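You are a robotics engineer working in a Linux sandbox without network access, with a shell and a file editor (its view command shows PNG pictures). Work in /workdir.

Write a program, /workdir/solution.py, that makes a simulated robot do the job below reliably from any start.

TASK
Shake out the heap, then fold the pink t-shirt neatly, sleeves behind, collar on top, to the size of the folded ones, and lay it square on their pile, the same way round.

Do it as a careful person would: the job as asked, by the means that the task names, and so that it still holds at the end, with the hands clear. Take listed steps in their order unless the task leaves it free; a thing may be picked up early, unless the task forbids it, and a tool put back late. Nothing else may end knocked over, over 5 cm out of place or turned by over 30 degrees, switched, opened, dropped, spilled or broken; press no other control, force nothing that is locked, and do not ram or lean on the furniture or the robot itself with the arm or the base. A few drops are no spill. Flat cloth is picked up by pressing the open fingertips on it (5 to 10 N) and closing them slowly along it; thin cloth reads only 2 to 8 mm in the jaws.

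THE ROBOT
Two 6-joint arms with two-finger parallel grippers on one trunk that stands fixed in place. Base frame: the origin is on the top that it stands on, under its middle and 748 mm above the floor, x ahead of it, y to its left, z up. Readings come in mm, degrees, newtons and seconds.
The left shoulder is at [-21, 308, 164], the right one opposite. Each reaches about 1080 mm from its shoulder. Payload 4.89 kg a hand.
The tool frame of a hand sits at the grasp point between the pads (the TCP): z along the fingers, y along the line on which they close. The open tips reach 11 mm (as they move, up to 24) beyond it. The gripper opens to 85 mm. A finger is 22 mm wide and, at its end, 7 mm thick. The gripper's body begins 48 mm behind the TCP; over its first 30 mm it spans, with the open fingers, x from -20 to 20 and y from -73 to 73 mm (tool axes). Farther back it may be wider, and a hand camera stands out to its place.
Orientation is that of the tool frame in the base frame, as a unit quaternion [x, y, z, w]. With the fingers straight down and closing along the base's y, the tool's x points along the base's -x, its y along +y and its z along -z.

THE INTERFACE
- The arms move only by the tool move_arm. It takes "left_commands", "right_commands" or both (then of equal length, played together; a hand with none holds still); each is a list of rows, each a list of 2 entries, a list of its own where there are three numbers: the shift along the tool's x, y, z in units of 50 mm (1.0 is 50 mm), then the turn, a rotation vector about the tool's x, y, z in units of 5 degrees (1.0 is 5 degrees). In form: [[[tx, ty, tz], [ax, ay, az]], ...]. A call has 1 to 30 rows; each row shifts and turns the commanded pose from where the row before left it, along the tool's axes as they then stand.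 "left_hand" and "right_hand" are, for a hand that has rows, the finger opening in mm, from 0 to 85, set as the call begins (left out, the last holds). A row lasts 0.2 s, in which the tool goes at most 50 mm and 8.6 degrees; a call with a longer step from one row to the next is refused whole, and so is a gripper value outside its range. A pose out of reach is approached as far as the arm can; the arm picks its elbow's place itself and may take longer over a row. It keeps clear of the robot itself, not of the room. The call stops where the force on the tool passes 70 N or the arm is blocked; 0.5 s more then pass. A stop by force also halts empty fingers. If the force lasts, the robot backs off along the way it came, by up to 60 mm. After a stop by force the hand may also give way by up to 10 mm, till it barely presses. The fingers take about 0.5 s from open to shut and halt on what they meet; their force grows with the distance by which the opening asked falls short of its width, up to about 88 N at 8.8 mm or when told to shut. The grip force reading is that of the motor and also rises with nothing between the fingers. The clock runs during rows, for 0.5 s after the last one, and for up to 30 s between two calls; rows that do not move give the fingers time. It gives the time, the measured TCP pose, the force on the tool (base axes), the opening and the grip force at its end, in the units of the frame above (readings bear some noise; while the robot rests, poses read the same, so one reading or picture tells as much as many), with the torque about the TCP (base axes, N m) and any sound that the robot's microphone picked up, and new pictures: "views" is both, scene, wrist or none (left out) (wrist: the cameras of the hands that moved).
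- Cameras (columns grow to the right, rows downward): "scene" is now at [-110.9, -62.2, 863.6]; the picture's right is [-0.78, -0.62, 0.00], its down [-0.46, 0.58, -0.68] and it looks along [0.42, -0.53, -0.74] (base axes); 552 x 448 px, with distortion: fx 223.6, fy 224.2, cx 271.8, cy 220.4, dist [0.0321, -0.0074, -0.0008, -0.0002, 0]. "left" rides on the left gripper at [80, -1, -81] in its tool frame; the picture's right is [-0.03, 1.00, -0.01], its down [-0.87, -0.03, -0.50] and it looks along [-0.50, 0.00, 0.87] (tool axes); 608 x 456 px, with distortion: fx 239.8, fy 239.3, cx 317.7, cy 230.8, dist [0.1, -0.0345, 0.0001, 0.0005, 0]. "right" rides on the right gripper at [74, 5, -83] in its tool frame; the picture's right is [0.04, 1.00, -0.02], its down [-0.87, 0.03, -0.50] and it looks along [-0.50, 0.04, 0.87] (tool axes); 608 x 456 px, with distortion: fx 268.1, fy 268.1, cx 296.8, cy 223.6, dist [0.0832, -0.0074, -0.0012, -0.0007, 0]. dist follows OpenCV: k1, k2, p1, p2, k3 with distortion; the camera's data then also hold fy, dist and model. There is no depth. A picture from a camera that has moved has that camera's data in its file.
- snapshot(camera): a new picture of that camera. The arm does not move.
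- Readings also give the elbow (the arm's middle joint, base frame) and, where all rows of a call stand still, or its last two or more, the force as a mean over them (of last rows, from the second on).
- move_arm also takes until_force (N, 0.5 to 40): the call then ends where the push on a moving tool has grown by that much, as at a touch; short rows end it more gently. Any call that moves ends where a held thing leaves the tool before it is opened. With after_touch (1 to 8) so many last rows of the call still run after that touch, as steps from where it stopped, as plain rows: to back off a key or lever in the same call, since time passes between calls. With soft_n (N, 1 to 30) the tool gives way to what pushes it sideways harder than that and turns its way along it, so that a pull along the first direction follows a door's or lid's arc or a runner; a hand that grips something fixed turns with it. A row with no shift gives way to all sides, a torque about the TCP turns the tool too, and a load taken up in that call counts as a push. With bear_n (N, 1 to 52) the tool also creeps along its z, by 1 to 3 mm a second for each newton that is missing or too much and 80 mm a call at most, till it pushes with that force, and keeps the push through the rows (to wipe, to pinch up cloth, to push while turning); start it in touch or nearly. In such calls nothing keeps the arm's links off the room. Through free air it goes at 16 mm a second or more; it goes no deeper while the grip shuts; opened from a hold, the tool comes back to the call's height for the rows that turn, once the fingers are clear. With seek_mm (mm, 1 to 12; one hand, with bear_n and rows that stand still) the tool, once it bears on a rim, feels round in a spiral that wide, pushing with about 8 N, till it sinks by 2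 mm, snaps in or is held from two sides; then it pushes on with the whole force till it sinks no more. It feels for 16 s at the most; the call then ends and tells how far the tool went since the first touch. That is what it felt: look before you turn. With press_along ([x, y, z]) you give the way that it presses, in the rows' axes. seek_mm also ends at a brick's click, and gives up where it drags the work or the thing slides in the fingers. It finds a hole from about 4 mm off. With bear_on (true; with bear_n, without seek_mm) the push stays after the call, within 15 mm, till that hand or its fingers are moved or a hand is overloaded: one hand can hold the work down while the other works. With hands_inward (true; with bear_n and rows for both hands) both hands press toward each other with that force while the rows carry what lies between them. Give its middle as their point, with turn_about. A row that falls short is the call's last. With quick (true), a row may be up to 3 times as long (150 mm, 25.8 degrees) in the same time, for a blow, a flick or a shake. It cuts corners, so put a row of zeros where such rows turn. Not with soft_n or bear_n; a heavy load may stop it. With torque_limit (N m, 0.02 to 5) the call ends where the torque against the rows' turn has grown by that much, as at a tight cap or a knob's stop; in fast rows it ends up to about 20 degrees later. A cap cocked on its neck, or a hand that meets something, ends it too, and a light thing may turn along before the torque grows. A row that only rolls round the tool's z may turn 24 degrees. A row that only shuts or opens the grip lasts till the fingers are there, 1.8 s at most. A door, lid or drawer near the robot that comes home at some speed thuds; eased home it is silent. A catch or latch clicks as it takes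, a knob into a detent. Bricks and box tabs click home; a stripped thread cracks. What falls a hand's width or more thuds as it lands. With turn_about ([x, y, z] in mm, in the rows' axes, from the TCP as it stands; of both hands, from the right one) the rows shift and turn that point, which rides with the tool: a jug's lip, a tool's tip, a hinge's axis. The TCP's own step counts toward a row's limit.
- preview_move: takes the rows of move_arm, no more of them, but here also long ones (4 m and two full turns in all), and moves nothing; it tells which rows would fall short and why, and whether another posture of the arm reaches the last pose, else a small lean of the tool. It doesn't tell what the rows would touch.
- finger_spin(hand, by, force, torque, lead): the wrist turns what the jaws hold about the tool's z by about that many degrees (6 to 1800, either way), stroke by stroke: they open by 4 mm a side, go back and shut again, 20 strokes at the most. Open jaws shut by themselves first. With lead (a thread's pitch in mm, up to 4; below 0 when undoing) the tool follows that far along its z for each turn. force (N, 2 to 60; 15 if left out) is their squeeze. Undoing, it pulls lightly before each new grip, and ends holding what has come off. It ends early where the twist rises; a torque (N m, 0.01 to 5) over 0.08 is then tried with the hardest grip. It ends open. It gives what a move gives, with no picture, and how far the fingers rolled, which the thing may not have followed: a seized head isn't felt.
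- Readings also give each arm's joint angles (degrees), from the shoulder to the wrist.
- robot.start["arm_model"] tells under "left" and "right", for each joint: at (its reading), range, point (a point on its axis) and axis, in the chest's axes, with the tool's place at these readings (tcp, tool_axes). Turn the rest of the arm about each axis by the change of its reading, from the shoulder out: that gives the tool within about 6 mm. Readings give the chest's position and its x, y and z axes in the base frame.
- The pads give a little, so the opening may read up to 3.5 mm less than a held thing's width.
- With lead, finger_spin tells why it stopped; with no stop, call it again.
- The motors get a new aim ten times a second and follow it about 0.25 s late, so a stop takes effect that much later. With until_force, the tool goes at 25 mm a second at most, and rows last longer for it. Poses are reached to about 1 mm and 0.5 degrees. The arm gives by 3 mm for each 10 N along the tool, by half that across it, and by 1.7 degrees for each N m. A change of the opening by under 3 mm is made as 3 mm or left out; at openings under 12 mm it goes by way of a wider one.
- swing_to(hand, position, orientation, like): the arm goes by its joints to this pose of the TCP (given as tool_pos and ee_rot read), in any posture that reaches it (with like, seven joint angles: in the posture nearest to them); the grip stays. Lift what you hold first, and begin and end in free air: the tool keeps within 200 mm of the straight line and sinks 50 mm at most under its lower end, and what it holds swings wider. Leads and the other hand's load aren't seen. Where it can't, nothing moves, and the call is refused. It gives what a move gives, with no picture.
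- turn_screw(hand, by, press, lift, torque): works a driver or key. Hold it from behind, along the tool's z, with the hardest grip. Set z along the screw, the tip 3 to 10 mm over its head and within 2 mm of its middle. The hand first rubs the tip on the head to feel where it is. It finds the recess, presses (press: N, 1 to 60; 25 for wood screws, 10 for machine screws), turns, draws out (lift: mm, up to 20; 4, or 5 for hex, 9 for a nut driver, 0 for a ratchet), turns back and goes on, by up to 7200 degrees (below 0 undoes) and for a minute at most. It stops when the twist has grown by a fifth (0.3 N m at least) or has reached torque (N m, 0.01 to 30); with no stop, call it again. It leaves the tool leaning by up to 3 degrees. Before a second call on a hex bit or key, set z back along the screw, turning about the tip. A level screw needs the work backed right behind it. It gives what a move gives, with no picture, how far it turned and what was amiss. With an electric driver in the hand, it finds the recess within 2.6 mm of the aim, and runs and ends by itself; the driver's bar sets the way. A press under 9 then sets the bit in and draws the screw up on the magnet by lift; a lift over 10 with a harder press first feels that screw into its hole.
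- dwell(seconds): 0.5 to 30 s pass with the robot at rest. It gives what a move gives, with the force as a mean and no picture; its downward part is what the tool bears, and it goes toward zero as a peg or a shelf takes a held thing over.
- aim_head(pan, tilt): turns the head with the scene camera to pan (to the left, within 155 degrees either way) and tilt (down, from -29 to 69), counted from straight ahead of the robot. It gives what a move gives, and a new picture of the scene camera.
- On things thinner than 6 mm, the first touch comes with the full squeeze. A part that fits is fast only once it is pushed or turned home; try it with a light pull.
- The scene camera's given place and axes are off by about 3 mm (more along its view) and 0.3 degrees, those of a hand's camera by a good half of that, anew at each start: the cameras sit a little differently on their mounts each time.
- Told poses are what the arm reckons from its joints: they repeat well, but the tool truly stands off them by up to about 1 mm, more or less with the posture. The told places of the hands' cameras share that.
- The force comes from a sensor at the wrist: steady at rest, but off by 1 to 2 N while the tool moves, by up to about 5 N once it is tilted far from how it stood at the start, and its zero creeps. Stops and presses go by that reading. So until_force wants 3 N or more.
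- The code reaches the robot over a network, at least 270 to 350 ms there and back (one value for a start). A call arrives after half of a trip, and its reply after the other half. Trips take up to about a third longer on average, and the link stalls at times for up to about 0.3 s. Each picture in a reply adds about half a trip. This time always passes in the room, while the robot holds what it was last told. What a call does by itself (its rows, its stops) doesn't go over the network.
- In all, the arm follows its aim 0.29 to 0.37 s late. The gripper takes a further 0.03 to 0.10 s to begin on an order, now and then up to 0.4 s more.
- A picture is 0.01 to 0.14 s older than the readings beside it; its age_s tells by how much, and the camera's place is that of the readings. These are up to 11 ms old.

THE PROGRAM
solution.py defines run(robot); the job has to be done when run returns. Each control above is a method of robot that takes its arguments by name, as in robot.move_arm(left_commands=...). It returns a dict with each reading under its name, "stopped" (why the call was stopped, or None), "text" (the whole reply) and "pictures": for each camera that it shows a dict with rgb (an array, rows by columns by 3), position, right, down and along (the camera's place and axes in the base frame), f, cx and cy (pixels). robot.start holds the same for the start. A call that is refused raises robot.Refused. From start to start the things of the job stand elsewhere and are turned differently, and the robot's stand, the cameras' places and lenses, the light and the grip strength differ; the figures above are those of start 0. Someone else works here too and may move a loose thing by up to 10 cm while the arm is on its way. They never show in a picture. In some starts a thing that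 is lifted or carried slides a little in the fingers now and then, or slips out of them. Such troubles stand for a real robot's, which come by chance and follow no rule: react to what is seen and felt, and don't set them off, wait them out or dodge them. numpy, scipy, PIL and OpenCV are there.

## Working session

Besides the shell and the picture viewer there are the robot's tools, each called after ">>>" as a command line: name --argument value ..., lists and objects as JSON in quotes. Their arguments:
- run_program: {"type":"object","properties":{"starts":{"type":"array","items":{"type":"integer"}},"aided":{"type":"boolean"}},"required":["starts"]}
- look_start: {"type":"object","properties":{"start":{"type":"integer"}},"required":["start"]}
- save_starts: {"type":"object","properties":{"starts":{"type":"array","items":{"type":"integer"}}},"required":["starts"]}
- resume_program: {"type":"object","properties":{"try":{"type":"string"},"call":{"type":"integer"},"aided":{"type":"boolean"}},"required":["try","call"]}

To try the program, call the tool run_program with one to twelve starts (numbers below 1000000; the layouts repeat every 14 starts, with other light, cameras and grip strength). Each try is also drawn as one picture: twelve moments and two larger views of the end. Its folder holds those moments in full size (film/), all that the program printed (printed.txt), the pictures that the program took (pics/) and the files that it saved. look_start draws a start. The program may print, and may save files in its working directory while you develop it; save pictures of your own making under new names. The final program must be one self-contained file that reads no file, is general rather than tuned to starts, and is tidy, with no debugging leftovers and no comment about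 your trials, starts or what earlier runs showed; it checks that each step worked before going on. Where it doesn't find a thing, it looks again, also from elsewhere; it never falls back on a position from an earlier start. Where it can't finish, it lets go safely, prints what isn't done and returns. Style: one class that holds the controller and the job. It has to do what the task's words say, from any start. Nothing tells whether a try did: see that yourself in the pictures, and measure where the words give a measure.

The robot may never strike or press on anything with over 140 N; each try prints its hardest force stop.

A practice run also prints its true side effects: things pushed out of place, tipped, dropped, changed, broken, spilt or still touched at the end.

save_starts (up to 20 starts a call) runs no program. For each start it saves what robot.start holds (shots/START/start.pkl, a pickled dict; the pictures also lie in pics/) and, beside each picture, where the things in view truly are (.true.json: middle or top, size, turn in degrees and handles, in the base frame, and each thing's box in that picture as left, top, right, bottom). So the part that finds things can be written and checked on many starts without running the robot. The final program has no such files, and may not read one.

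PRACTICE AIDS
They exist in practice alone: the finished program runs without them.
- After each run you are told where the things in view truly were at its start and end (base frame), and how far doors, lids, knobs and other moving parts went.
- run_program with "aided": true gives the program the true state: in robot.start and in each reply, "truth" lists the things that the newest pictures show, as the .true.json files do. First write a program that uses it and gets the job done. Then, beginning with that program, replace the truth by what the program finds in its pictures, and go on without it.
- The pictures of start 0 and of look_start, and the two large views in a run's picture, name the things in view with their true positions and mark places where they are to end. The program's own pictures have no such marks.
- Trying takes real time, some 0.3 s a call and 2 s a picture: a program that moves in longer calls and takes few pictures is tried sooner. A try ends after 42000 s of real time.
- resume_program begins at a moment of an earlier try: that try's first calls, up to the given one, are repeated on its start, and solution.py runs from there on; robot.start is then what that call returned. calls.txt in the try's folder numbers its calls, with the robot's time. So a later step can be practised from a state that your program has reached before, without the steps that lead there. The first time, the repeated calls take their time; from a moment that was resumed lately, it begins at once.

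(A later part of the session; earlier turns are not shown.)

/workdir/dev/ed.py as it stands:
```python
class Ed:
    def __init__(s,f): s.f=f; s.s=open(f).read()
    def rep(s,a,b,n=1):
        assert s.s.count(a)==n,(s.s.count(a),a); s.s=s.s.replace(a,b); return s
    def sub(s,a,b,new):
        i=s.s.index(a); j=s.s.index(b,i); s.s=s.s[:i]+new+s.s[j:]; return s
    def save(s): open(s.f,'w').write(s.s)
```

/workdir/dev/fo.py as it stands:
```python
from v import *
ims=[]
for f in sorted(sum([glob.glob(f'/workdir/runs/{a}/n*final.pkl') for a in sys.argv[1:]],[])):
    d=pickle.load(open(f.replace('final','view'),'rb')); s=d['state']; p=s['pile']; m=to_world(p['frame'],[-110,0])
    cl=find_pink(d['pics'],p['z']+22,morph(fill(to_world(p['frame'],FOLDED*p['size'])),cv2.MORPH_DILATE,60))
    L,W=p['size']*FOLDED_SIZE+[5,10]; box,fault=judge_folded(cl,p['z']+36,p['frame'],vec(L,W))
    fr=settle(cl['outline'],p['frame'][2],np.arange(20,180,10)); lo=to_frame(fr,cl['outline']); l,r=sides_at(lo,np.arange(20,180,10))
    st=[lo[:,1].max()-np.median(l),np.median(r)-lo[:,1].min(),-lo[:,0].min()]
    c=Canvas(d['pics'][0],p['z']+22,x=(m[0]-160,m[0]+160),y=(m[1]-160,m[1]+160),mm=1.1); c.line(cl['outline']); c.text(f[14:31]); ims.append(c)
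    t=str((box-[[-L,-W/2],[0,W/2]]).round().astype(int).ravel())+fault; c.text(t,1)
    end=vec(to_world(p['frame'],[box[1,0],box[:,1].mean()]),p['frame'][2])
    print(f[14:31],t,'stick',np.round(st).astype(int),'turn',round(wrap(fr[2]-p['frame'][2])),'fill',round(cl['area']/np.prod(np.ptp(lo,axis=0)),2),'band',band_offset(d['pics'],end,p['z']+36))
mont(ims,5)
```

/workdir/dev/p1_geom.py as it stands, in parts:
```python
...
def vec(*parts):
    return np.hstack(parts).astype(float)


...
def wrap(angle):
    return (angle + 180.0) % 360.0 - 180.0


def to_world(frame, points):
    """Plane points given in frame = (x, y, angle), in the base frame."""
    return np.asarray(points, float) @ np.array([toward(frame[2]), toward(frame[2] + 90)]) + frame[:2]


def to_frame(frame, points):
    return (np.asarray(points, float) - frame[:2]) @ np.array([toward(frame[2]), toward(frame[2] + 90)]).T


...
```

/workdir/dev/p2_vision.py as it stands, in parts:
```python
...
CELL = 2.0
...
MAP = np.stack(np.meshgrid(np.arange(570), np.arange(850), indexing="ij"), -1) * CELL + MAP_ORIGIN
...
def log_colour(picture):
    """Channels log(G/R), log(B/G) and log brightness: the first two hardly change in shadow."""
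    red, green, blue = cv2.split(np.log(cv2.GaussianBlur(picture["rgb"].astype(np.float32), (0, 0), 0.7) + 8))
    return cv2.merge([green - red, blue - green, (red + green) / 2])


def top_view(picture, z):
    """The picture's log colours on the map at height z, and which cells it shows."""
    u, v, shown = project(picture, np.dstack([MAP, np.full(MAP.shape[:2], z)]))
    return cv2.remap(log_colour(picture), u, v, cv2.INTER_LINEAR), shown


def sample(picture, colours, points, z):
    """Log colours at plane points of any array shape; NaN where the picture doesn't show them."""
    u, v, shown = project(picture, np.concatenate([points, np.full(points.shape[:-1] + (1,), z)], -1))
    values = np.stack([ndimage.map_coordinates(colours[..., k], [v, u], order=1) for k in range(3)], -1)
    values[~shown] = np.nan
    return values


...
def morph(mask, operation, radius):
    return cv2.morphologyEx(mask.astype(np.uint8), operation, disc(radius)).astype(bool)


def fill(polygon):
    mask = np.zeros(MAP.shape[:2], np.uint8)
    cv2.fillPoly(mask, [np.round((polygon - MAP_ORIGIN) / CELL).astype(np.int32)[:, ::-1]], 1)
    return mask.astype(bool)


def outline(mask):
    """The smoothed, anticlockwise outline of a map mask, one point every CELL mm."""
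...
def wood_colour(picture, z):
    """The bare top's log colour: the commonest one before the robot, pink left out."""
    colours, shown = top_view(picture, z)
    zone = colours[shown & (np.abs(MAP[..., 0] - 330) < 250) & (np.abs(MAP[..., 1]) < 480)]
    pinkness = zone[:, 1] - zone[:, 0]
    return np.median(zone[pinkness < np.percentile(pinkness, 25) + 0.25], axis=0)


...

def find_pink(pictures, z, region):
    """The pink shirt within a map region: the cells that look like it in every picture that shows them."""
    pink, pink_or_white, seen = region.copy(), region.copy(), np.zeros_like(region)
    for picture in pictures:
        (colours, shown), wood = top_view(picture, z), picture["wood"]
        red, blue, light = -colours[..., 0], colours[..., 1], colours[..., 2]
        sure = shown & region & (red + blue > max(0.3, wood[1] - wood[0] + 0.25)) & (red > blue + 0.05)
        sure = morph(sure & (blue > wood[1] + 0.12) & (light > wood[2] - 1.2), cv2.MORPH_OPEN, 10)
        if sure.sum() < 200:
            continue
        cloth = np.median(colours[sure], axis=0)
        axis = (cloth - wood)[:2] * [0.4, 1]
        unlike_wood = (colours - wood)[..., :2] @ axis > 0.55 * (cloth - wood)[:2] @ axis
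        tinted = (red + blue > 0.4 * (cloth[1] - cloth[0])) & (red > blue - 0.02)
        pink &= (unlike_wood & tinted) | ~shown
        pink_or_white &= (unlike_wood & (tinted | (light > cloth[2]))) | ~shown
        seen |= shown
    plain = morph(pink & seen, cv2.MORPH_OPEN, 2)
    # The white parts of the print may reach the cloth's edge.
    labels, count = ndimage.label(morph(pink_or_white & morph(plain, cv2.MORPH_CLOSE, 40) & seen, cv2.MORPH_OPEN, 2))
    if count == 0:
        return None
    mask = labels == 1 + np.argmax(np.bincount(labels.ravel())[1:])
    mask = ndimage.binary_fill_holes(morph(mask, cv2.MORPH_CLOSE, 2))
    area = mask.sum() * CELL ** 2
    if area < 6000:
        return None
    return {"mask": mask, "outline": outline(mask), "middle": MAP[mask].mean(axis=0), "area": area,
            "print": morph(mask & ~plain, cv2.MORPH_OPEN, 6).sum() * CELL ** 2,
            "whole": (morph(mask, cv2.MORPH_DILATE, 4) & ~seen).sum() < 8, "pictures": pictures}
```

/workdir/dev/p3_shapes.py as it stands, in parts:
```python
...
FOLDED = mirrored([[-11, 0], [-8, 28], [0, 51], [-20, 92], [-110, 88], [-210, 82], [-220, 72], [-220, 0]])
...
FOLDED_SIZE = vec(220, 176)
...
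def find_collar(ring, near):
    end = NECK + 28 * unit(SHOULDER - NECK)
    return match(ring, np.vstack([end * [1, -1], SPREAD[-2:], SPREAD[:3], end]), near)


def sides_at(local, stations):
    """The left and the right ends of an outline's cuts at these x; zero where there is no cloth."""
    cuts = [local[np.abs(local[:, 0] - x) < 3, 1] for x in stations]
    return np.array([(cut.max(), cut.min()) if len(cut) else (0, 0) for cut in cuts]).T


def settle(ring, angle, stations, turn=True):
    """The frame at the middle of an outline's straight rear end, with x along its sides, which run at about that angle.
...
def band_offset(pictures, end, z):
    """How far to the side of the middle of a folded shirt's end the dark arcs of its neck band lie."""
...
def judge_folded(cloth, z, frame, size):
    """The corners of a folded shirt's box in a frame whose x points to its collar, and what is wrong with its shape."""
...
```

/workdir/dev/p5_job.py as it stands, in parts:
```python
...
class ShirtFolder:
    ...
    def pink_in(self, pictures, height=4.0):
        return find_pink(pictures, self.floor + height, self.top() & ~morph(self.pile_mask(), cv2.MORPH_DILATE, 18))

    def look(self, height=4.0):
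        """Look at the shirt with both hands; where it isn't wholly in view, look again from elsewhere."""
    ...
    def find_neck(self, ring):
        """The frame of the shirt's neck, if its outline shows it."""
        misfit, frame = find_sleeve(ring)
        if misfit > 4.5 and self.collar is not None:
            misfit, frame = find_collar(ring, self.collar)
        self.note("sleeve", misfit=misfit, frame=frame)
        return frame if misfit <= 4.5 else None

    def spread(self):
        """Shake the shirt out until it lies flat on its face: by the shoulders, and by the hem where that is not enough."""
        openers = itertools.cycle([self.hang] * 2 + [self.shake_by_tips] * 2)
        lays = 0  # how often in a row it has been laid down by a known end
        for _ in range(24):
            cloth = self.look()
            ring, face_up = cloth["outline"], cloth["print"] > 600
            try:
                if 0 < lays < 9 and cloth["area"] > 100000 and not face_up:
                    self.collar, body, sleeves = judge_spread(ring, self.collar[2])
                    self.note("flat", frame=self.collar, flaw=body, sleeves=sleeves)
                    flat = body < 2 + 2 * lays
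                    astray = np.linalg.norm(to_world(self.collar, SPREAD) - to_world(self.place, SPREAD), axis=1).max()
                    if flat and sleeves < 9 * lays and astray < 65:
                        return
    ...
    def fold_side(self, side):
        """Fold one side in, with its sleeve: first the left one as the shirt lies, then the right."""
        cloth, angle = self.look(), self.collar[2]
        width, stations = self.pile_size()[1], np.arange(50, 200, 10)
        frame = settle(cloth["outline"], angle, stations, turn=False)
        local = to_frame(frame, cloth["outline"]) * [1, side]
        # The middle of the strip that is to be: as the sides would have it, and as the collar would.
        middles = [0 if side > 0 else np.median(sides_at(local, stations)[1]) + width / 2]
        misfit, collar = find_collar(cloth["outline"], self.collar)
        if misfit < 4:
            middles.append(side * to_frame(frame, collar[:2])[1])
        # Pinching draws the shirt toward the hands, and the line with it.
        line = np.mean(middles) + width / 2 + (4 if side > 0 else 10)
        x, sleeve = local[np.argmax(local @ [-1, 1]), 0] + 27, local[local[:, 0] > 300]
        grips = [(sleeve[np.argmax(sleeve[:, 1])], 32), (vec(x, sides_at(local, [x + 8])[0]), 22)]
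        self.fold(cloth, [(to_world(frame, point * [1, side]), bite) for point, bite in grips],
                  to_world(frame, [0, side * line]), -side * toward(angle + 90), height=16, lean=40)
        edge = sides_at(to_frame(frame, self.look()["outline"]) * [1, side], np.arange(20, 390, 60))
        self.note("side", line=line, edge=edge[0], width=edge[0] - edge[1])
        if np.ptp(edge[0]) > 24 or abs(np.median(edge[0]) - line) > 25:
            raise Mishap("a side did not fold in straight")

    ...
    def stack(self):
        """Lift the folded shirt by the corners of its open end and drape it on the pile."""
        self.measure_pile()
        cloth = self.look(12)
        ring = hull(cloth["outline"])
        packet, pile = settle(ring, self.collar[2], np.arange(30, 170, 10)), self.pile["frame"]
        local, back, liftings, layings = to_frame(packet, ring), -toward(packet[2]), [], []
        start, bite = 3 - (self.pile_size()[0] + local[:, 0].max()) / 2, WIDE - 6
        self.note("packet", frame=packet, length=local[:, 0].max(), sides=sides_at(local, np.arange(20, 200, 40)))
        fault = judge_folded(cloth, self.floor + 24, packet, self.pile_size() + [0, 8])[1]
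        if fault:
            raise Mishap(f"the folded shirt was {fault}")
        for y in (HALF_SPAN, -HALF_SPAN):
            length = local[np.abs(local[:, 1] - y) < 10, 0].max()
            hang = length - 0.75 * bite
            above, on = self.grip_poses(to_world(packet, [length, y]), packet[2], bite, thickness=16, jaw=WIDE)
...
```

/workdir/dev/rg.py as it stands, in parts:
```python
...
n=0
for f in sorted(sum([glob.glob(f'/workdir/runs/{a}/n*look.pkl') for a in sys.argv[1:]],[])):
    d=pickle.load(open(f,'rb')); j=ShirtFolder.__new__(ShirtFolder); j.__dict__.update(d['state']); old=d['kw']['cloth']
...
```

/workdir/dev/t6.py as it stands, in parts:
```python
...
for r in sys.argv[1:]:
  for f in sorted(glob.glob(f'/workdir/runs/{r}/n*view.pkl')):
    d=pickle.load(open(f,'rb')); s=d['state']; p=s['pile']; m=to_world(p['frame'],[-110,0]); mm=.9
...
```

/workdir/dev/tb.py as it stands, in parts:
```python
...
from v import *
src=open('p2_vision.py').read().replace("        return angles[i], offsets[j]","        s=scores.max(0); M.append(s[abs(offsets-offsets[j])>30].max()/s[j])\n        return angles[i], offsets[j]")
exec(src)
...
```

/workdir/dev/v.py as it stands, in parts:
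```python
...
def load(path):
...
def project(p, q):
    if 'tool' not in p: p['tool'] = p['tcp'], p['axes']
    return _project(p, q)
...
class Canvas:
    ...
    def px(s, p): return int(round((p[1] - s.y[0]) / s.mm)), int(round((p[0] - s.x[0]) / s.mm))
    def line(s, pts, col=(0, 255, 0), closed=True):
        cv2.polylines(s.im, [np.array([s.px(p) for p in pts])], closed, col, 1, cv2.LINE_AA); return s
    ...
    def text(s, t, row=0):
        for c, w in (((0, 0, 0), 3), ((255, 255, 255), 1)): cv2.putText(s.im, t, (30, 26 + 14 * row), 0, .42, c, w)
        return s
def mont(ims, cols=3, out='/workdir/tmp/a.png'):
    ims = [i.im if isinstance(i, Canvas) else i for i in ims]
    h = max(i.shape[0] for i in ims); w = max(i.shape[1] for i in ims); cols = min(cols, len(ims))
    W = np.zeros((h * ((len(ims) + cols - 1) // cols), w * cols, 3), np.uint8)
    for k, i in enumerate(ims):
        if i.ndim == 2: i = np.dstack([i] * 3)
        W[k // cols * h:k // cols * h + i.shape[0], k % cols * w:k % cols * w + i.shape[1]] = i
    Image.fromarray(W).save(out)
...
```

View /workdir/tmp/a.png

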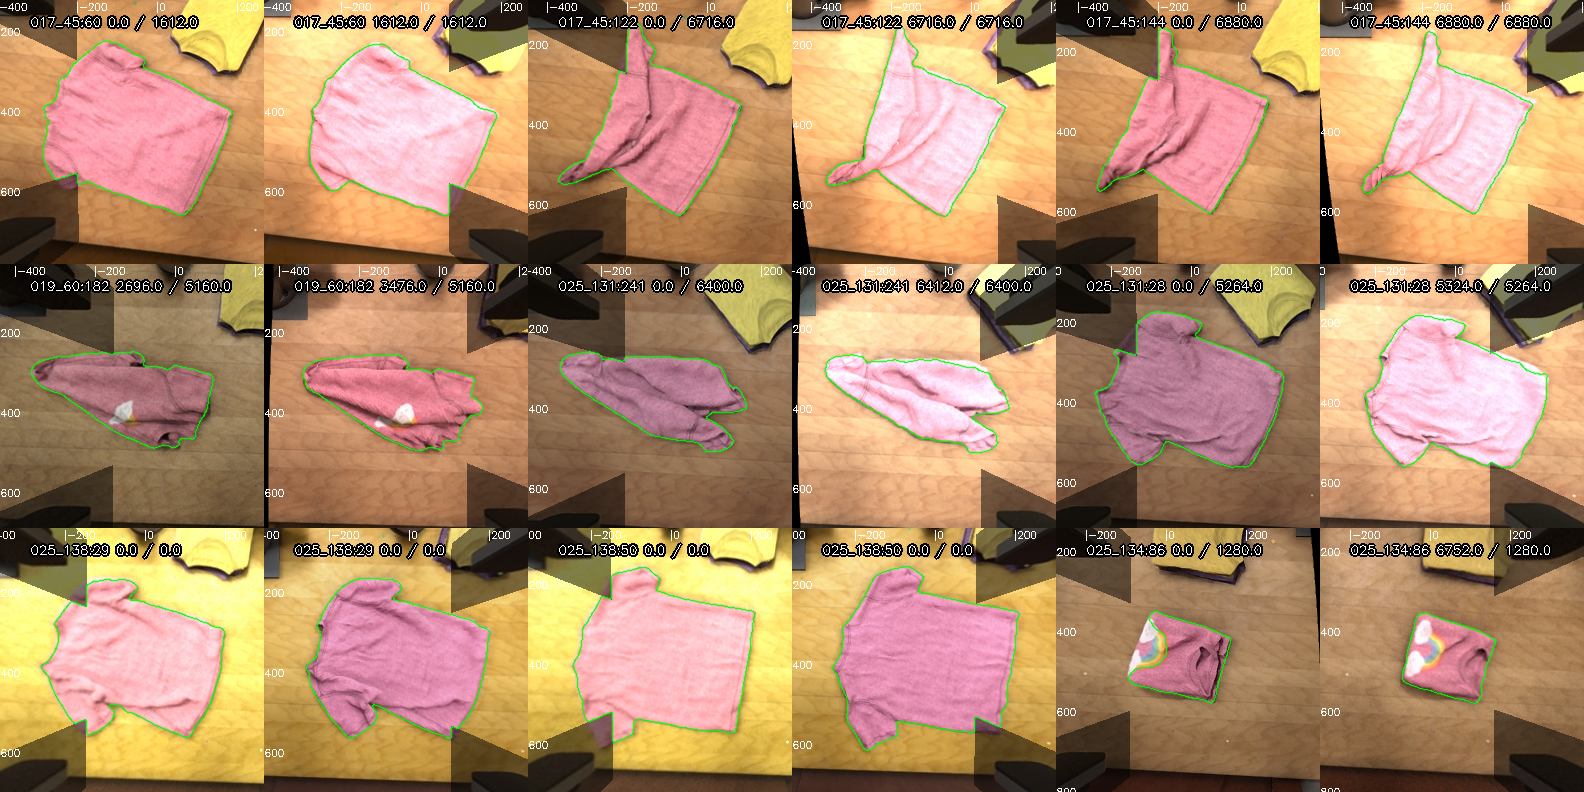

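```bash
cd /workdir/dev; python3 - <<'E'
from ed import Ed
e=Ed('p2_vision.py')
i=e.s.index('def find_pink')
e.s=e.s[:i]+'''def find_pink(pictures, z, region):
    """The pink shirt within a map region: the cells that look like it in every picture that shows them."""
    pink, pink_or_white, green, seen = region.copy(), region.copy(), np.zeros_like(region), np.zeros_like(region)
    for picture in pictures:
        (colours, shown), wood = top_view(picture, z), picture["wood"]
        red, blue, light = -colours[..., 0], colours[..., 1], colours[..., 2]
        green |= shown & (red < 0)
        tint = red + np.clip(light - 5.32, 0, 0.15)  # glare washes the red out
        sure = shown & region & (tint + blue > max(0.3, wood[1] - wood[0] + 0.25)) & (tint > blue + 0.05)
        sure = morph(sure & (blue > wood[1] + 0.12) & (light > wood[2] - 1.2), cv2.MORPH_OPEN, 10)
        if sure.sum() < 200:
            continue
        cloth = np.median(colours[sure], axis=0)
        axis = (cloth - wood)[:2] * [0.4, 1]
        unlike_wood = (colours - wood)[..., :2] @ axis > 0.55 * (cloth - wood)[:2] @ axis
        tinted = unlike_wood & (tint + blue > 0.4 * (cloth[1] - cloth[0])) & (tint > blue - 0.02)
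        white = (light > cloth[2]) & (blue > wood[1] + 0.1) & (red < 0.25)
        pink &= tinted | ~shown
        pink_or_white &= tinted | white | ~shown
        seen |= shown
    plain = morph(pink & seen, cv2.MORPH_OPEN, 2)
    # The white parts of the print may reach the cloth's edge.
    labels, count = ndimage.label(morph(pink_or_white & morph(plain, cv2.MORPH_CLOSE, 40) & seen, cv2.MORPH_OPEN, 2))
    if count == 0:
        return None
    mask = labels == 1 + np.argmax(np.bincount(labels.ravel())[1:])
    mask = ndimage.binary_fill_holes(morph(mask, cv2.MORPH_CLOSE, 2))
    area = mask.sum() * CELL ** 2
    if area < 6000:
        return None
    rainbow = green & morph(morph(mask, cv2.MORPH_CLOSE, 30), cv2.MORPH_ERODE, 6)
    return {"mask": mask, "outline": outline(mask), "middle": MAP[mask].mean(axis=0), "area": area,
            "face up": rainbow.sum() * CELL ** 2 > 150, "pictures": pictures,
            "whole": (morph(mask, cv2.MORPH_DILATE, 4) & ~seen).sum() < 8}
'''
e.save()
Ed('p5_job.py').rep('cloth["print"] > 600','cloth["face up"]').save()
E
cat > t12.py <<'E'
"""masks now against the stored ones, also with other exposure"""
from v import *
gain=float(os.environ.get('G',1)); N=0; lights=[]
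fs=sorted(sum([glob.glob(f'/workdir/runs/{a}/n*look.pkl') for a in sys.argv[1:]],[]))[::int(os.environ.get('S',1))]
for f in fs:
    d=pickle.load(open(f,'rb')); j=ShirtFolder.__new__(ShirtFolder); j.__dict__.update(d['state']); old=d['kw']['cloth']
    if not old: continue
    h=12 if old['area']<42000 and int(os.path.basename(f)[1:4])>40 and j.collar is not None else 4
    if gain!=1:
        for p in d['pics']:
            l=np.nanmedian(sample(p,log_colour(p),MAP[old['mask']][::20],j.floor+4)[:,2]); 
            g=np.exp(gain-l) if gain>3 else gain
            p['rgb']=np.clip(p['rgb']*g,0,255).astype(np.uint8); p['wood']=wood_colour(p,j.floor)
    new=j.pink_in(d['pics'],h); N+=1
    if new is None: print(f[14:],'NONE'); continue
    D=distance.cdist(new['outline'],old['outline']); e=max(D.min(0).max(),D.min(1).max())
    fu=old.get('face up',old.get('print',0)>3000)
    if e>float(os.environ.get('E',8)) or new['face up']!=fu: print(f[14:-9].replace('_start','_').replace('/n',':'),round(e),round(old['area']/1000),round(new['area']/1000),fu,new['face up'])
print(N)
E
export OMP_NUM_THREADS=1; (python3 t12.py '021*' '025*' > ../tmp/o1 & python3 t12.py '017_start45' '019*' '018*' > ../tmp/o2; wait); cat ../tmp/o1 ../tmp/o2
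```

```text
021_112:105 21 56 56 False True
021_112:114 9 66 67 False True
025_126:054 88 27 35 False True
025_126:058 87 27 35 False True
025_131:028 17 119 121 True False
025_131:038 33 51 53 False True
025_131:041 34 51 53 False True
025_131:104 13 52 52 False False
025_131:166 26 63 65 False True
025_131:209 31 80 81 False True
025_131:241 16 65 67 True False
025_134:086 53 27 29 False True
025_134:090 52 27 29 False True
025_138:010 13 27 28 False False
025_138:076 10 33 35 True True
244
017_45:011 43 27 29 False False
017_45:020 21 62 64 False False
017_45:030 12 111 112 False False
017_45:050 20 102 104 False False
017_45:060 21 130 132 False False
017_45:091 20 76 77 False False
017_45:111 43 64 65 False False
017_45:122 60 91 95 True False
017_45:132 40 56 58 False False
017_45:144 36 88 92 True False
017_45:164 8 79 80 False False
018_49:086 84 27 36 False True
018_49:090 84 27 36 False True
018_50:064 82 25 34 False True
018_50:068 84 25 33 False True
018_51:120 91 27 37 False True
018_51:124 89 27 37 False True
018_52:073 90 28 36 False True
018_52:077 91 28 36 False True
018_54:084 88 25 36 False True
018_54:088 86 25 35 False True
018_55:113 9 59 59 False False
018_55:122 22 57 58 False False
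018_56:075 89 24 35 False True
018_56:079 90 24 35 False True
018_59:114 83 26 34 False True
018_59:118 84 26 35 False True
019_60:085 12 23 23 False False
019_60:182 0 64 64 True False
019_60:240 10 94 95 True True
019_64:011 10 31 31 False False
019_66:071 1 102 102 True False
019_68:065 90 25 36 False True
019_68:069 90 25 36 False True
019_72:233 95 31 37 False True
019_72:237 95 30 37 False True
337
```

```bash
cd /workdir/dev; cat > t11.py <<'E'
from v import *
ims=[]
for a in sys.argv[1:]:
    r,n=a.split(':'); f=glob.glob(f'/workdir/runs/{r.replace("_","_start")}/n{int(n):03d}_look.pkl')[0]
    d=pickle.load(open(f,'rb')); j=ShirtFolder.__new__(ShirtFolder); j.__dict__.update(d['state']); old=d['kw']['cloth']; m=old['middle']
    h=12 if old['area']<42000 and int(n)>40 else 4; gain=float(os.environ.get('G',1))
    if gain!=1:
        for p in d['pics']:
            l=np.nanmedian(sample(p,log_colour(p),MAP[old['mask']][::20],j.floor+4)[:,2]); g=np.exp(gain-l) if gain>3 else gain
            p['rgb']=np.clip(p['rgb']*g,0,255).astype(np.uint8); p['wood']=wood_colour(p,j.floor)
    both=j.pink_in(d['pics'],h); w=330 if old['area']>42000 else 165
    for q in d['pics']:
        c=Canvas(q,j.floor+h,x=(m[0]-w,m[0]+w),y=(m[1]-w,m[1]+w),mm=w/132,grid=200)
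        c.line(old['outline'],(0,0,255))
        if both: c.line(both['outline'])
        c.text(a); ims.append(c)
mont(ims,6)
E
python3 t11.py 025_131:28 017_45:11 017_45:122 025_138:10 025_138:76 025_126:54 025_134:86 018_55:122 019_64:11
```

```text
(no output)
```

View /workdir/tmp/a.png

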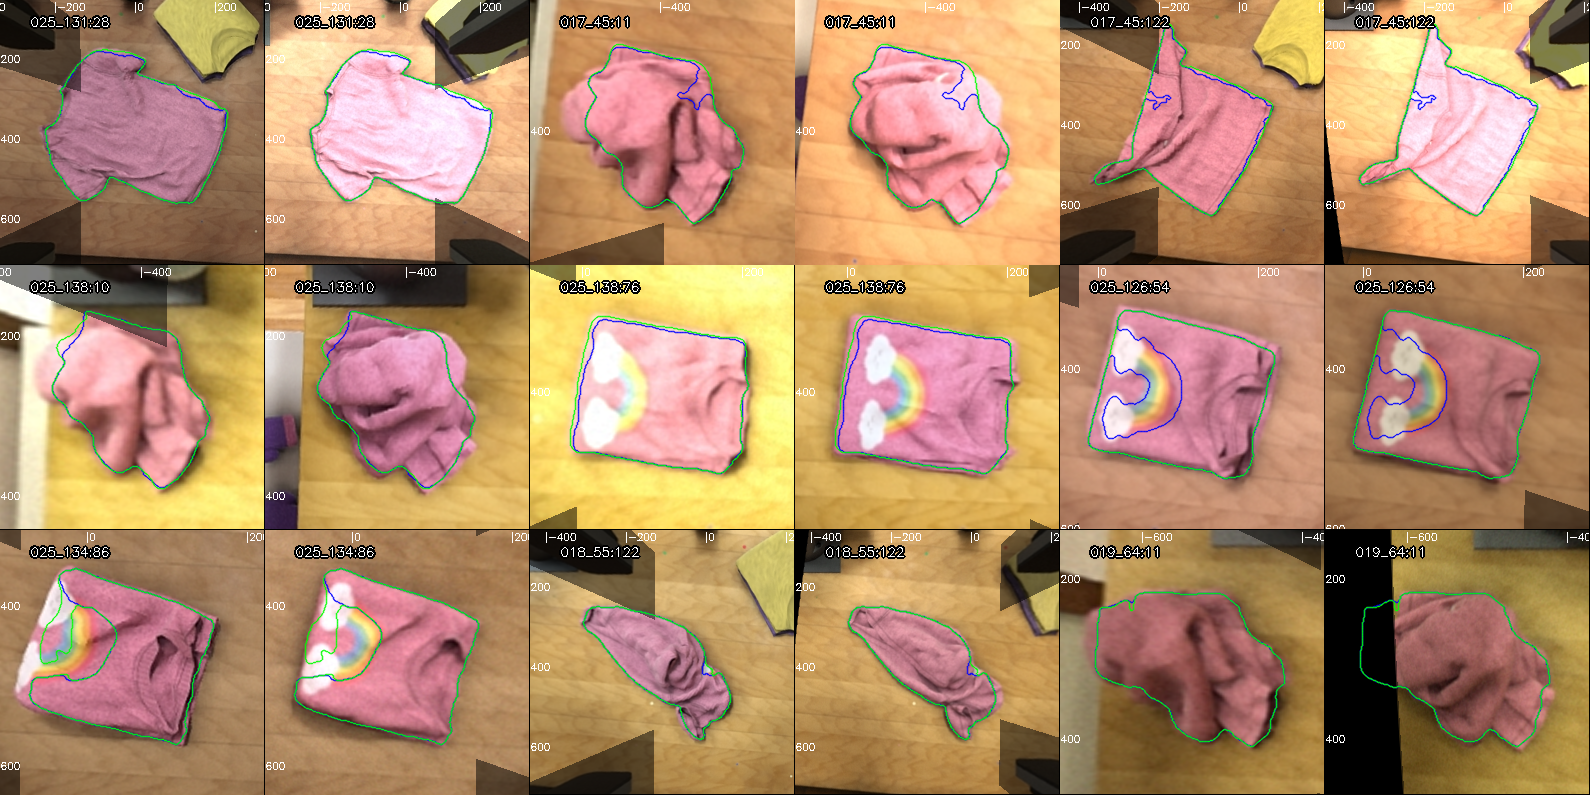

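```bash
cd /workdir/dev; python3 - <<'E'
from ed import Ed
e=Ed('p2_vision.py')
e.rep('(blue > wood[1] + 0.1) & (red < 0.25)','(blue > 0.7 * wood[1] + 0.3 * cloth[1]) & (red < 0.25)')
e.sub('    # The white parts of','    if count == 0','''    rainbow = green & morph(morph(plain, cv2.MORPH_CLOSE, 60), cv2.MORPH_ERODE, 6)
    # The white clouds of the print may reach the cloth's edge.
    near = morph(plain, cv2.MORPH_CLOSE, 30) | morph(rainbow, cv2.MORPH_DILATE, 64)
    labels, count = ndimage.label(morph(pink_or_white & near & seen, cv2.MORPH_OPEN, 2))
''')
e.sub('    rainbow = green & morph(morph(mask','    return {"mask"','')
e.save()
E
export OMP_NUM_THREADS=1; (python3 t12.py '021*' '025*' > ../tmp/o1 & (G=5.52 S=4 E=10 python3 t12.py '021*' '025*'; G=4.3 S=4 E=10 python3 t12.py '021*' '025*' ) > ../tmp/o2; wait); cat ../tmp/o1 ../tmp/o2; python3 t11.py 025_134:86 018_50:64 019_64:69
```

```text
021_112:105 27 56 56 False True
021_112:114 20 66 67 False True
025_126:054 88 27 35 False True
025_126:058 87 27 35 False True
025_127:065 16 35 36 True True
025_127:069 14 36 36 True True
025_131:028 17 119 121 True False
025_131:038 32 51 52 False True
025_131:041 33 51 52 False True
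025_131:104 13 52 52 False False
025_131:166 28 63 65 False True
025_131:209 30 80 82 False True
025_131:241 16 65 67 True False
025_134:086 54 27 29 False True
025_134:090 52 27 29 False True
025_138:010 13 27 28 False False
025_138:072 10 34 35 True True
025_138:076 15 33 36 True True
244
021_112:105 32 56 57 False False
021_115:011 26 28 25 False False
025_122:009 20 28 28 False False
025_127:010 11 28 28 False False
025_131:038 72 51 54 False True
025_131:241 16 65 67 True False
025_134:090 52 27 30 False True
61
021_112:105 27 56 56 False True
025_131:038 31 51 52 False True
025_131:241 10 65 65 True False
025_134:090 52 27 29 False True
61Traceback (most recent call last):
  File "/workdir/dev/t11.py", line 4, in <module>
    r,n=a.split(':'); f=glob.glob(f'/workdir/runs/{r.replace("_","_start")}/n{int(n):03d}_look.pkl')[0]
                        ~~~~~~~~~~~~~~~~~~~~~~~~~~~~~~~~~~~~~~~~~~~~~~~~~~~~~~~~~~~~~~~~~~~~~~~~~~~~^^^
IndexError: list index out of range
```

View /workdir/tmp/a.png

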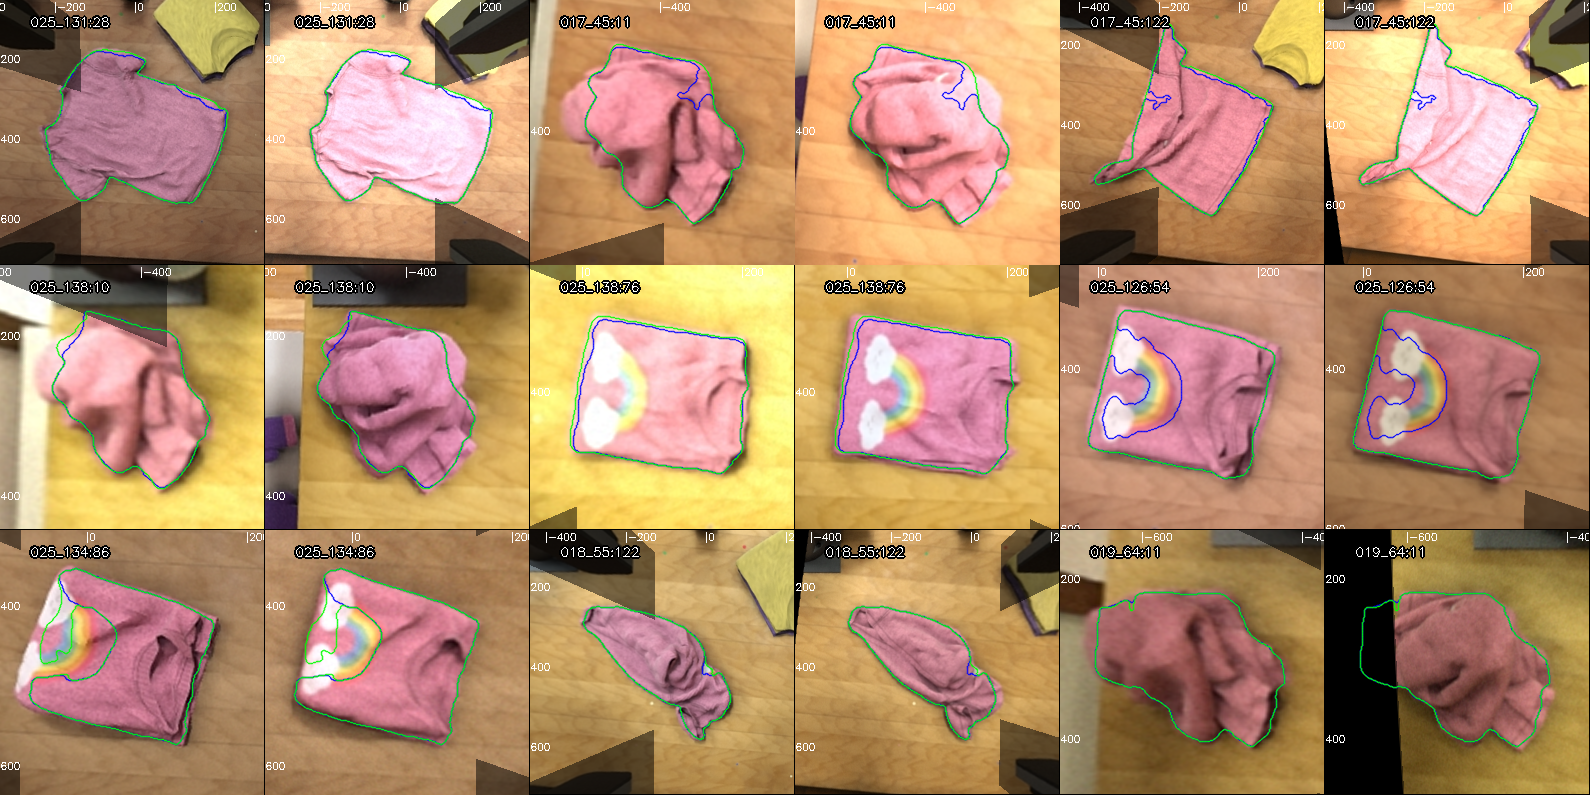

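```bash
cd /workdir/dev; python3 t11.py 025_134:86 025_127:65 025_138:76
```

```text
(no output)
```

View /workdir/tmp/a.png

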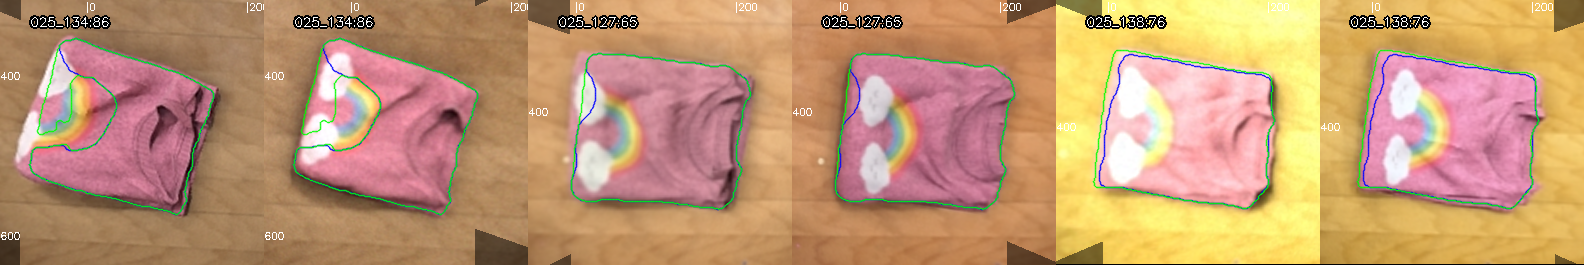

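```bash
cd /workdir/dev; ls ../runs/025_start126 | grep -v pkl; cat ../runs/025_start126/printed.txt | head -3 | cut -c1-200; python3 fo.py '025*'; cat > t13.py <<'E'
"""collar against the strip's sides, stage by stage"""
from v import *
import re
for r in sorted(sum([glob.glob(f'/workdir/runs/{a}') for a in sys.argv[1:]],[])):
    T=open(r+'/log.txt').read(); o=[]; inf=nan=0
    for k,t,d in re.findall(r'NOTE (\d+) (strip|packet|final) (.*)',T):
        d=eval(d)
        if t=='final':
            v=pickle.load(open(f'{r}/n{int(k):03d}_view.pkl','rb')); p=v['state']['pile']
            cl=find_pink(v['pics'],p['z']+22,morph(fill(to_world(p['frame'],FOLDED*p['size'])),cv2.MORPH_DILATE,60)); box,_=judge_folded(cl,p['z']+36,p['frame'],vec(220,186))
            o.append(f"final {band_offset(v['pics'],vec(to_world(p['frame'],[box[1,0],box[:,1].mean()]),p['frame'][2]),p['z']+36)}"); continue
        lk=pickle.load(open(f'{r}/n{int(k):03d}_look.pkl','rb')); ring=lk['kw']['cloth']['outline']; fr=vec(d['frame'])
        if t=='strip':
            fr=settle(ring,fr[2],np.arange(40,380,10)); m,c=find_collar(ring,lk['state']['collar']); l,rr=sides_at(to_frame(fr,ring),[30,200,385])
            o.append(f"strip {m:.1f} collar {to_frame(fr,c[:2])[1] if c is not None else 99:.0f} turn {wrap(fr[2]-lk['state']['collar'][2]):.1f} {l.round()} {rr.round()}")
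        else:
            lo=to_frame(fr,ring); o.append(f"packet {band_offset(lk['pics'],vec(to_world(fr,[lo[:,0].max(),0]),fr[2]),lk['state']['floor']+24)}")
    print(r[14:],*o)
E
python3 t13.py '021*' '025*'
```

```text
calls.txt
film
film.png
log.txt
pics
printed.txt
solution.py
025_start121/n097 [16 -3 10 -6] stick [1 4 1] turn 1 fill 0.91 band -8
025_start122/n092 [ 8 -7  7 -1] stick [6 1 2] turn 1 fill 0.89 band 2
025_start126/n077 [12 -3  4 -1] stick [2 2 1] turn -2 fill 0.91 band -16
025_start127/n089 [ 0 -2 -4  2] stick [2 2 1] turn -1 fill 0.92 band -4
025_start128/n098 [8 5 9 3] stick [1 3 2] turn -1 fill 0.91 band -14
025_start129/n091 [-10  -1  -5  -3] stick [1 2 3] turn 0 fill 0.91 band -2
025_start130/n086 [ 9  0 10  6] stick [2 7 1] turn -4 fill 0.89 band -24
025_start133/n111 [ 2  1  3 -4] stick [2 3 2] turn 0 fill 0.92 band 0
025_start134/n109 [ 1  0 -6  3] stick [2 2 1] turn 0 fill 0.92 band -10
025_start137/n105 [-3  5  9 -4] stick [2 4 2] turn -3 fill 0.92 band -8
025_start138/n095 [-5 -3 -2 -4] stick [2 2 1] turn -1 fill 0.92 band -4
021_start112 strip 2.6 collar 2 turn 1.9 [87. 87. 88.] [-83. -89. -83.] packet 10 final 8 strip 1.1 collar -1 turn 1.0 [86. 90. 88.] [-87. -90. -89.] packet 16 final 10
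021_start113 strip 1.5 collar 2 turn 1.6 [89. 90. 89.] [-86. -92. -88.] packet 0 final -2
021_start114 strip 1.6 collar -4 turn 1.4 [86. 94. 89.] [-92. -91. -92.] packet 10 final -2
021_start115 strip 0.8 collar -5 turn 0.1 [87. 91. 90.] [-88. -89. -88.] packet 8 final 12
021_start116 strip 0.8 collar -4 turn 1.5 [78. 85. 89.] [-82. -86. -89.] packet 10 final 4
021_start117 strip 1.9 collar 5 turn -0.3 [85. 89. 88.] [-82. -91. -84.] packet -2 final -8
021_start118 strip 2.4 collar 8 turn 3.9 [87. 87. 89.] [-87. -89. -87.] packet -4 final -6
021_start119 strip 2.3 collar 0 turn 0.5 [91. 87. 85.] [-88. -88. -85.] packet 6 final 2
021_start120 strip 1.3 collar 3 turn -1.6 [89. 89. 87.] [-93. -89. -85.] packet 2 final 2
021_start123 strip 1.9 collar -2 turn 1.0 [85. 88. 81.] [-87. -86. -87.] packet 2 final -12
021_start124 strip 1.5 collar 3 turn 0.9 [88. 93. 88.] [-87. -90. -89.] packet 6 final -6
021_start125 strip 1.9 collar 1 turn 1.6 [81. 87. 84.] [-84. -84. -87.] packet 8 final -2
025_start121 strip 2.1 collar 9 turn 0.8 [86. 88. 86.] [-85. -87. -87.] packet -8 final -8
025_start122 strip 2.4 collar 2 turn 1.8 [83. 89. 86.] [-85. -87. -84.] packet 0 final 2
025_start126 strip 1.7 collar 5 turn 1.6 [88. 89. 86.] [-87. -88. -87.] packet -10 final -16
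025_start127 strip 2.4 collar -2 turn 2.7 [86. 90. 89.] [-85. -89. -92.] packet 8 final -4
025_start128 strip 1.6 collar 9 turn 0.9 [86. 90. 92.] [-86. -89. -94.] packet -6 final -14
025_start129 strip 2.9 collar 5 turn 0.8 [88. 88. 86.] [-88. -88. -86.] packet 0 final -2
025_start130 strip 2.6 collar 7 turn 1.2 [83. 88. 85.] [-85. -87. -88.] packet -14 final -24
025_start131
025_start133 strip 1.2 collar 3 turn -0.1 [86. 87. 89.] [-87. -87. -89.] packet 2 final 0
025_start134 strip 3.6 collar 7 turn 1.9 [86. 85. 88.] [-83. -87. -84.] packet -2 final -10
025_start137 strip 1.8 collar 6 turn 3.0 [85. 85. 85.] [-83. -84. -87.] packet 0 final -8
025_start138 strip 2.2 collar 6 turn 0.2 [84. 86. 82.] [-85. -86. -81.] packet -2 final -4
```

```bash
cd /workdir/dev; grep -n -B6 -A3 'line = ' old/r018/p5_job.py | cut -c1-170 | head -30; cat > fz.py <<'E'
"""finals in the pile's frame, zoomed"""
from v import *
ims=[]; mm=float(os.environ.get('MM',0.65))
for r in sorted(sum([glob.glob(f'/workdir/runs/{a}') for a in sys.argv[1:]],[])):
    fs=sorted(glob.glob(r+'/n*view.pkl')); d=pickle.load(open(fs[-1],'rb')); p=d['state']['pile']; q=d['pics'][int(os.environ.get('K',0))]
    X,Y=np.meshgrid(np.arange(30,-250,-mm),np.arange(128,-128,-mm),indexing='ij'); W=to_world(p['frame'],np.dstack([X,Y]))
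    u,v,_=project(q,np.dstack([W,np.full(X.shape,p['z']+28)])); im=cv2.remap(q['rgb'],u,v,cv2.INTER_CUBIC)
    L,w=p['size']*FOLDED_SIZE+[5,10]; px=lambda x,y:(int((128-y)/mm),int((30-x)/mm))
    cv2.rectangle(im,px(0,w/2),px(-L,-w/2),(0,255,0)); cv2.line(im,px(30,0),px(10,0),(0,255,0)); cv2.putText(im,r[14:],(4,14),0,.45,(255,255,255)); ims.append(im)
mont(ims,int(os.environ.get('COLS',4)))
E
python3 fz.py '025*'
```

```text
529-        """Fold one side in, with its sleeve: first the left one as the shirt lies, then the right."""
530-        cloth, angle = self.look(), self.collar[2]
531-        width, stations = self.pile_size()[1], np.arange(50, 200, 10)
532-        frame = settle(cloth["outline"], angle, stations, turn=False)
533-        local = to_frame(frame, cloth["outline"]) * [1, side]
534-        # Pinching draws the shirt toward the hands, and the line with it.
535:        line = width / 2 + 10 if side > 0 else np.median(sides_at(local, stations)[1]) + width + 10
536-        x, sleeve = local[np.argmax(local @ [-1, 1]), 0] + P["hemgrip"], local[local[:, 0] > 300]
537-        grips = [(sleeve[np.argmax(sleeve[:, 1])], P["cuff"]), (vec(x, sides_at(local, [x + 8])[0]), P["bite"])]
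538-        self.fold(cloth, [(to_world(frame, point * [1, side]), bite) for point, bite in grips],
```

View /workdir/tmp/a.png

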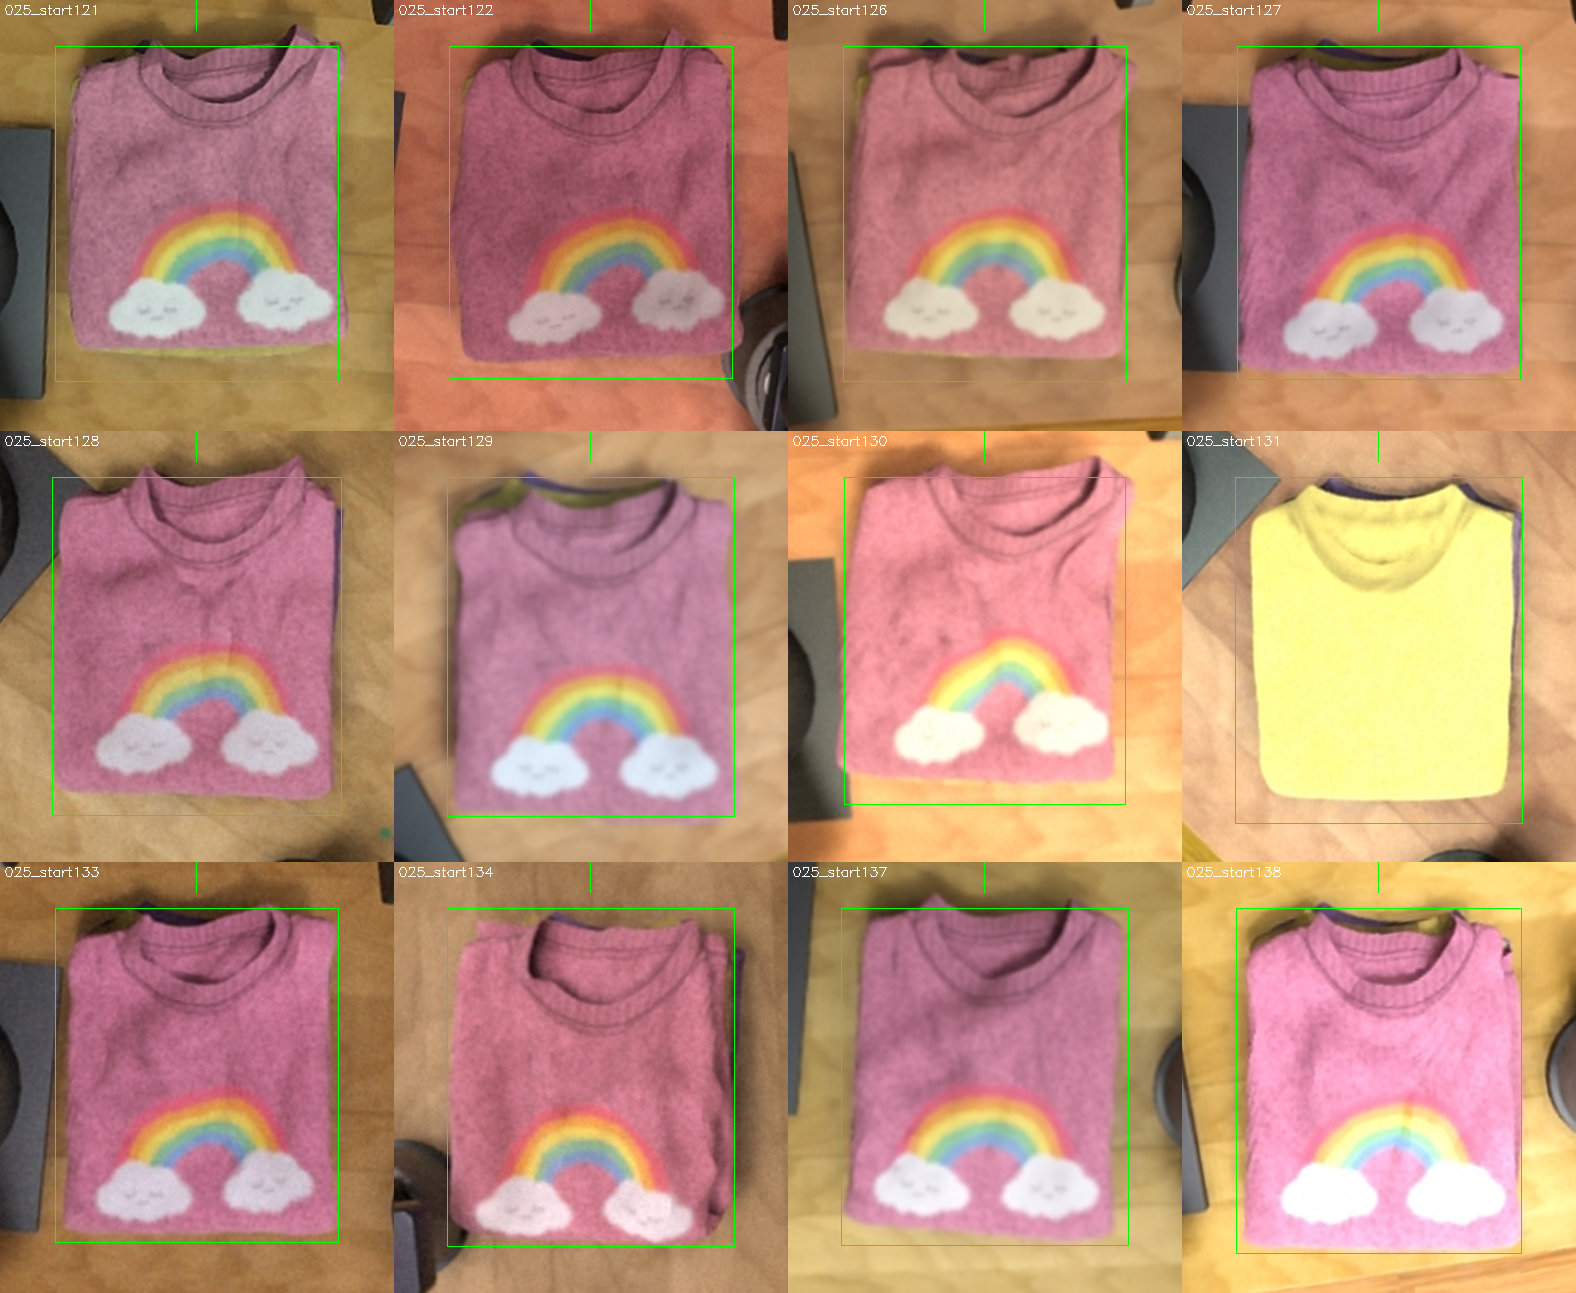

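```bash
cd /workdir/dev; python3 - <<'E'
from ed import Ed
e=Ed('p5_job.py')
e.rep('(4 if side > 0 else 10)','8')
e.rep('start, bite = 3 - ','start, bite = 1 - ')
e.rep('for _ in range(24):','for _ in range(40):')
e.rep('''        if misfit > 4.5 and self.collar is not None:
''','''        if misfit > 4.5 and self.collar is not None and np.ptp(to_frame(self.collar, ring)[:, 0]) > 375:
''')
e.save()
E
cat p[0-9]_*.py | grep -v 'self.note' | awk 'length>120{print length": "$0}'
```

```text
127:         polar = np.linspace([np.linalg.norm(before), heading(before)], [np.linalg.norm(after), heading(before) + swing], count)
123:         score = sum(edges[round(heading(n) / 15) % 12][rows + round(p[0] / (2 * CELL)), columns + round(p[1] / (2 * CELL))]
121:             misfit[(np.abs(middles - expected) > 35) | (np.abs(wrap(np.angle(turns, deg=True) - near[2])) > 25)] = np.inf
122:         holds.append((edge[k], frame[2] + twist, vec(*[np.interp(k * CELL, seam, c) for c in SPREAD[2:5].T]) * [1, side]))
129:         return max(outside(ring, to_world(frame, scale * mark * [1, side])) - slack for mark, slack in marks for side in (1, -1))
125:         grips = np.array([p * [1, s] for p in (vec(-5, 66), vec(-60, 168), vec(-120, 218), vec(-410, 156)) for s in (1, -1)])
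127:         return [vec(spot, self.floor + 120, outward + 90, 0, 0), vec(spot, self.floor + 3 + thickness / 2, outward + 90, cant)]
121:         """Pinch the cloth where the paths begin. A pinch that catches nothing draws the cloth nearer and is repeated."""
123:             stops = [vec(anchor[:2], 430), vec(to_world(self.place, [-380, 0]), 430), vec(self.place[:2], self.floor + 30)]
122:         outset = 156 * toward(heading(pull) - np.clip(wrap(heading(pull) - heading(point - cloth["middle"])) - 55, 0, 20))
131:             laying = [vec(to_world(place, [x - back, y - aside * lopsided]), self.floor + height, place[2] + 90 + 180 * flip, 0, 0)
124:         """Shake the shirt out until it lies flat on its face: by the shoulders, and by the hem where that is not enough."""
123:         self.fold(cloth, grips, to_world(frame, [length / 2 + 6, 0]), -toward(frame[2]), height=24, lean=30, thickness=4.5)
144:             liftings.append([above, on, held + vec(0.3 * hang * back, 0.6 * hang, 0, 0, 0), held + vec(0.7 * hang * back, hang + 100, 0, 0, 0)])
141:                          self.pile["z"] + 16 + 9 * s + hang * (1 - s) * (1 + 0.3 * s), on[3] + pile[2] - packet[2], s * 25 * toward(pile[2]))
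129:         self.trail(dict(cloth, confirmed=True), [on + vec(0, 0, 90, 0, 0, 0), on], [on[:3] + [60, 0, 190]] + self.runway(), AJAR)
```

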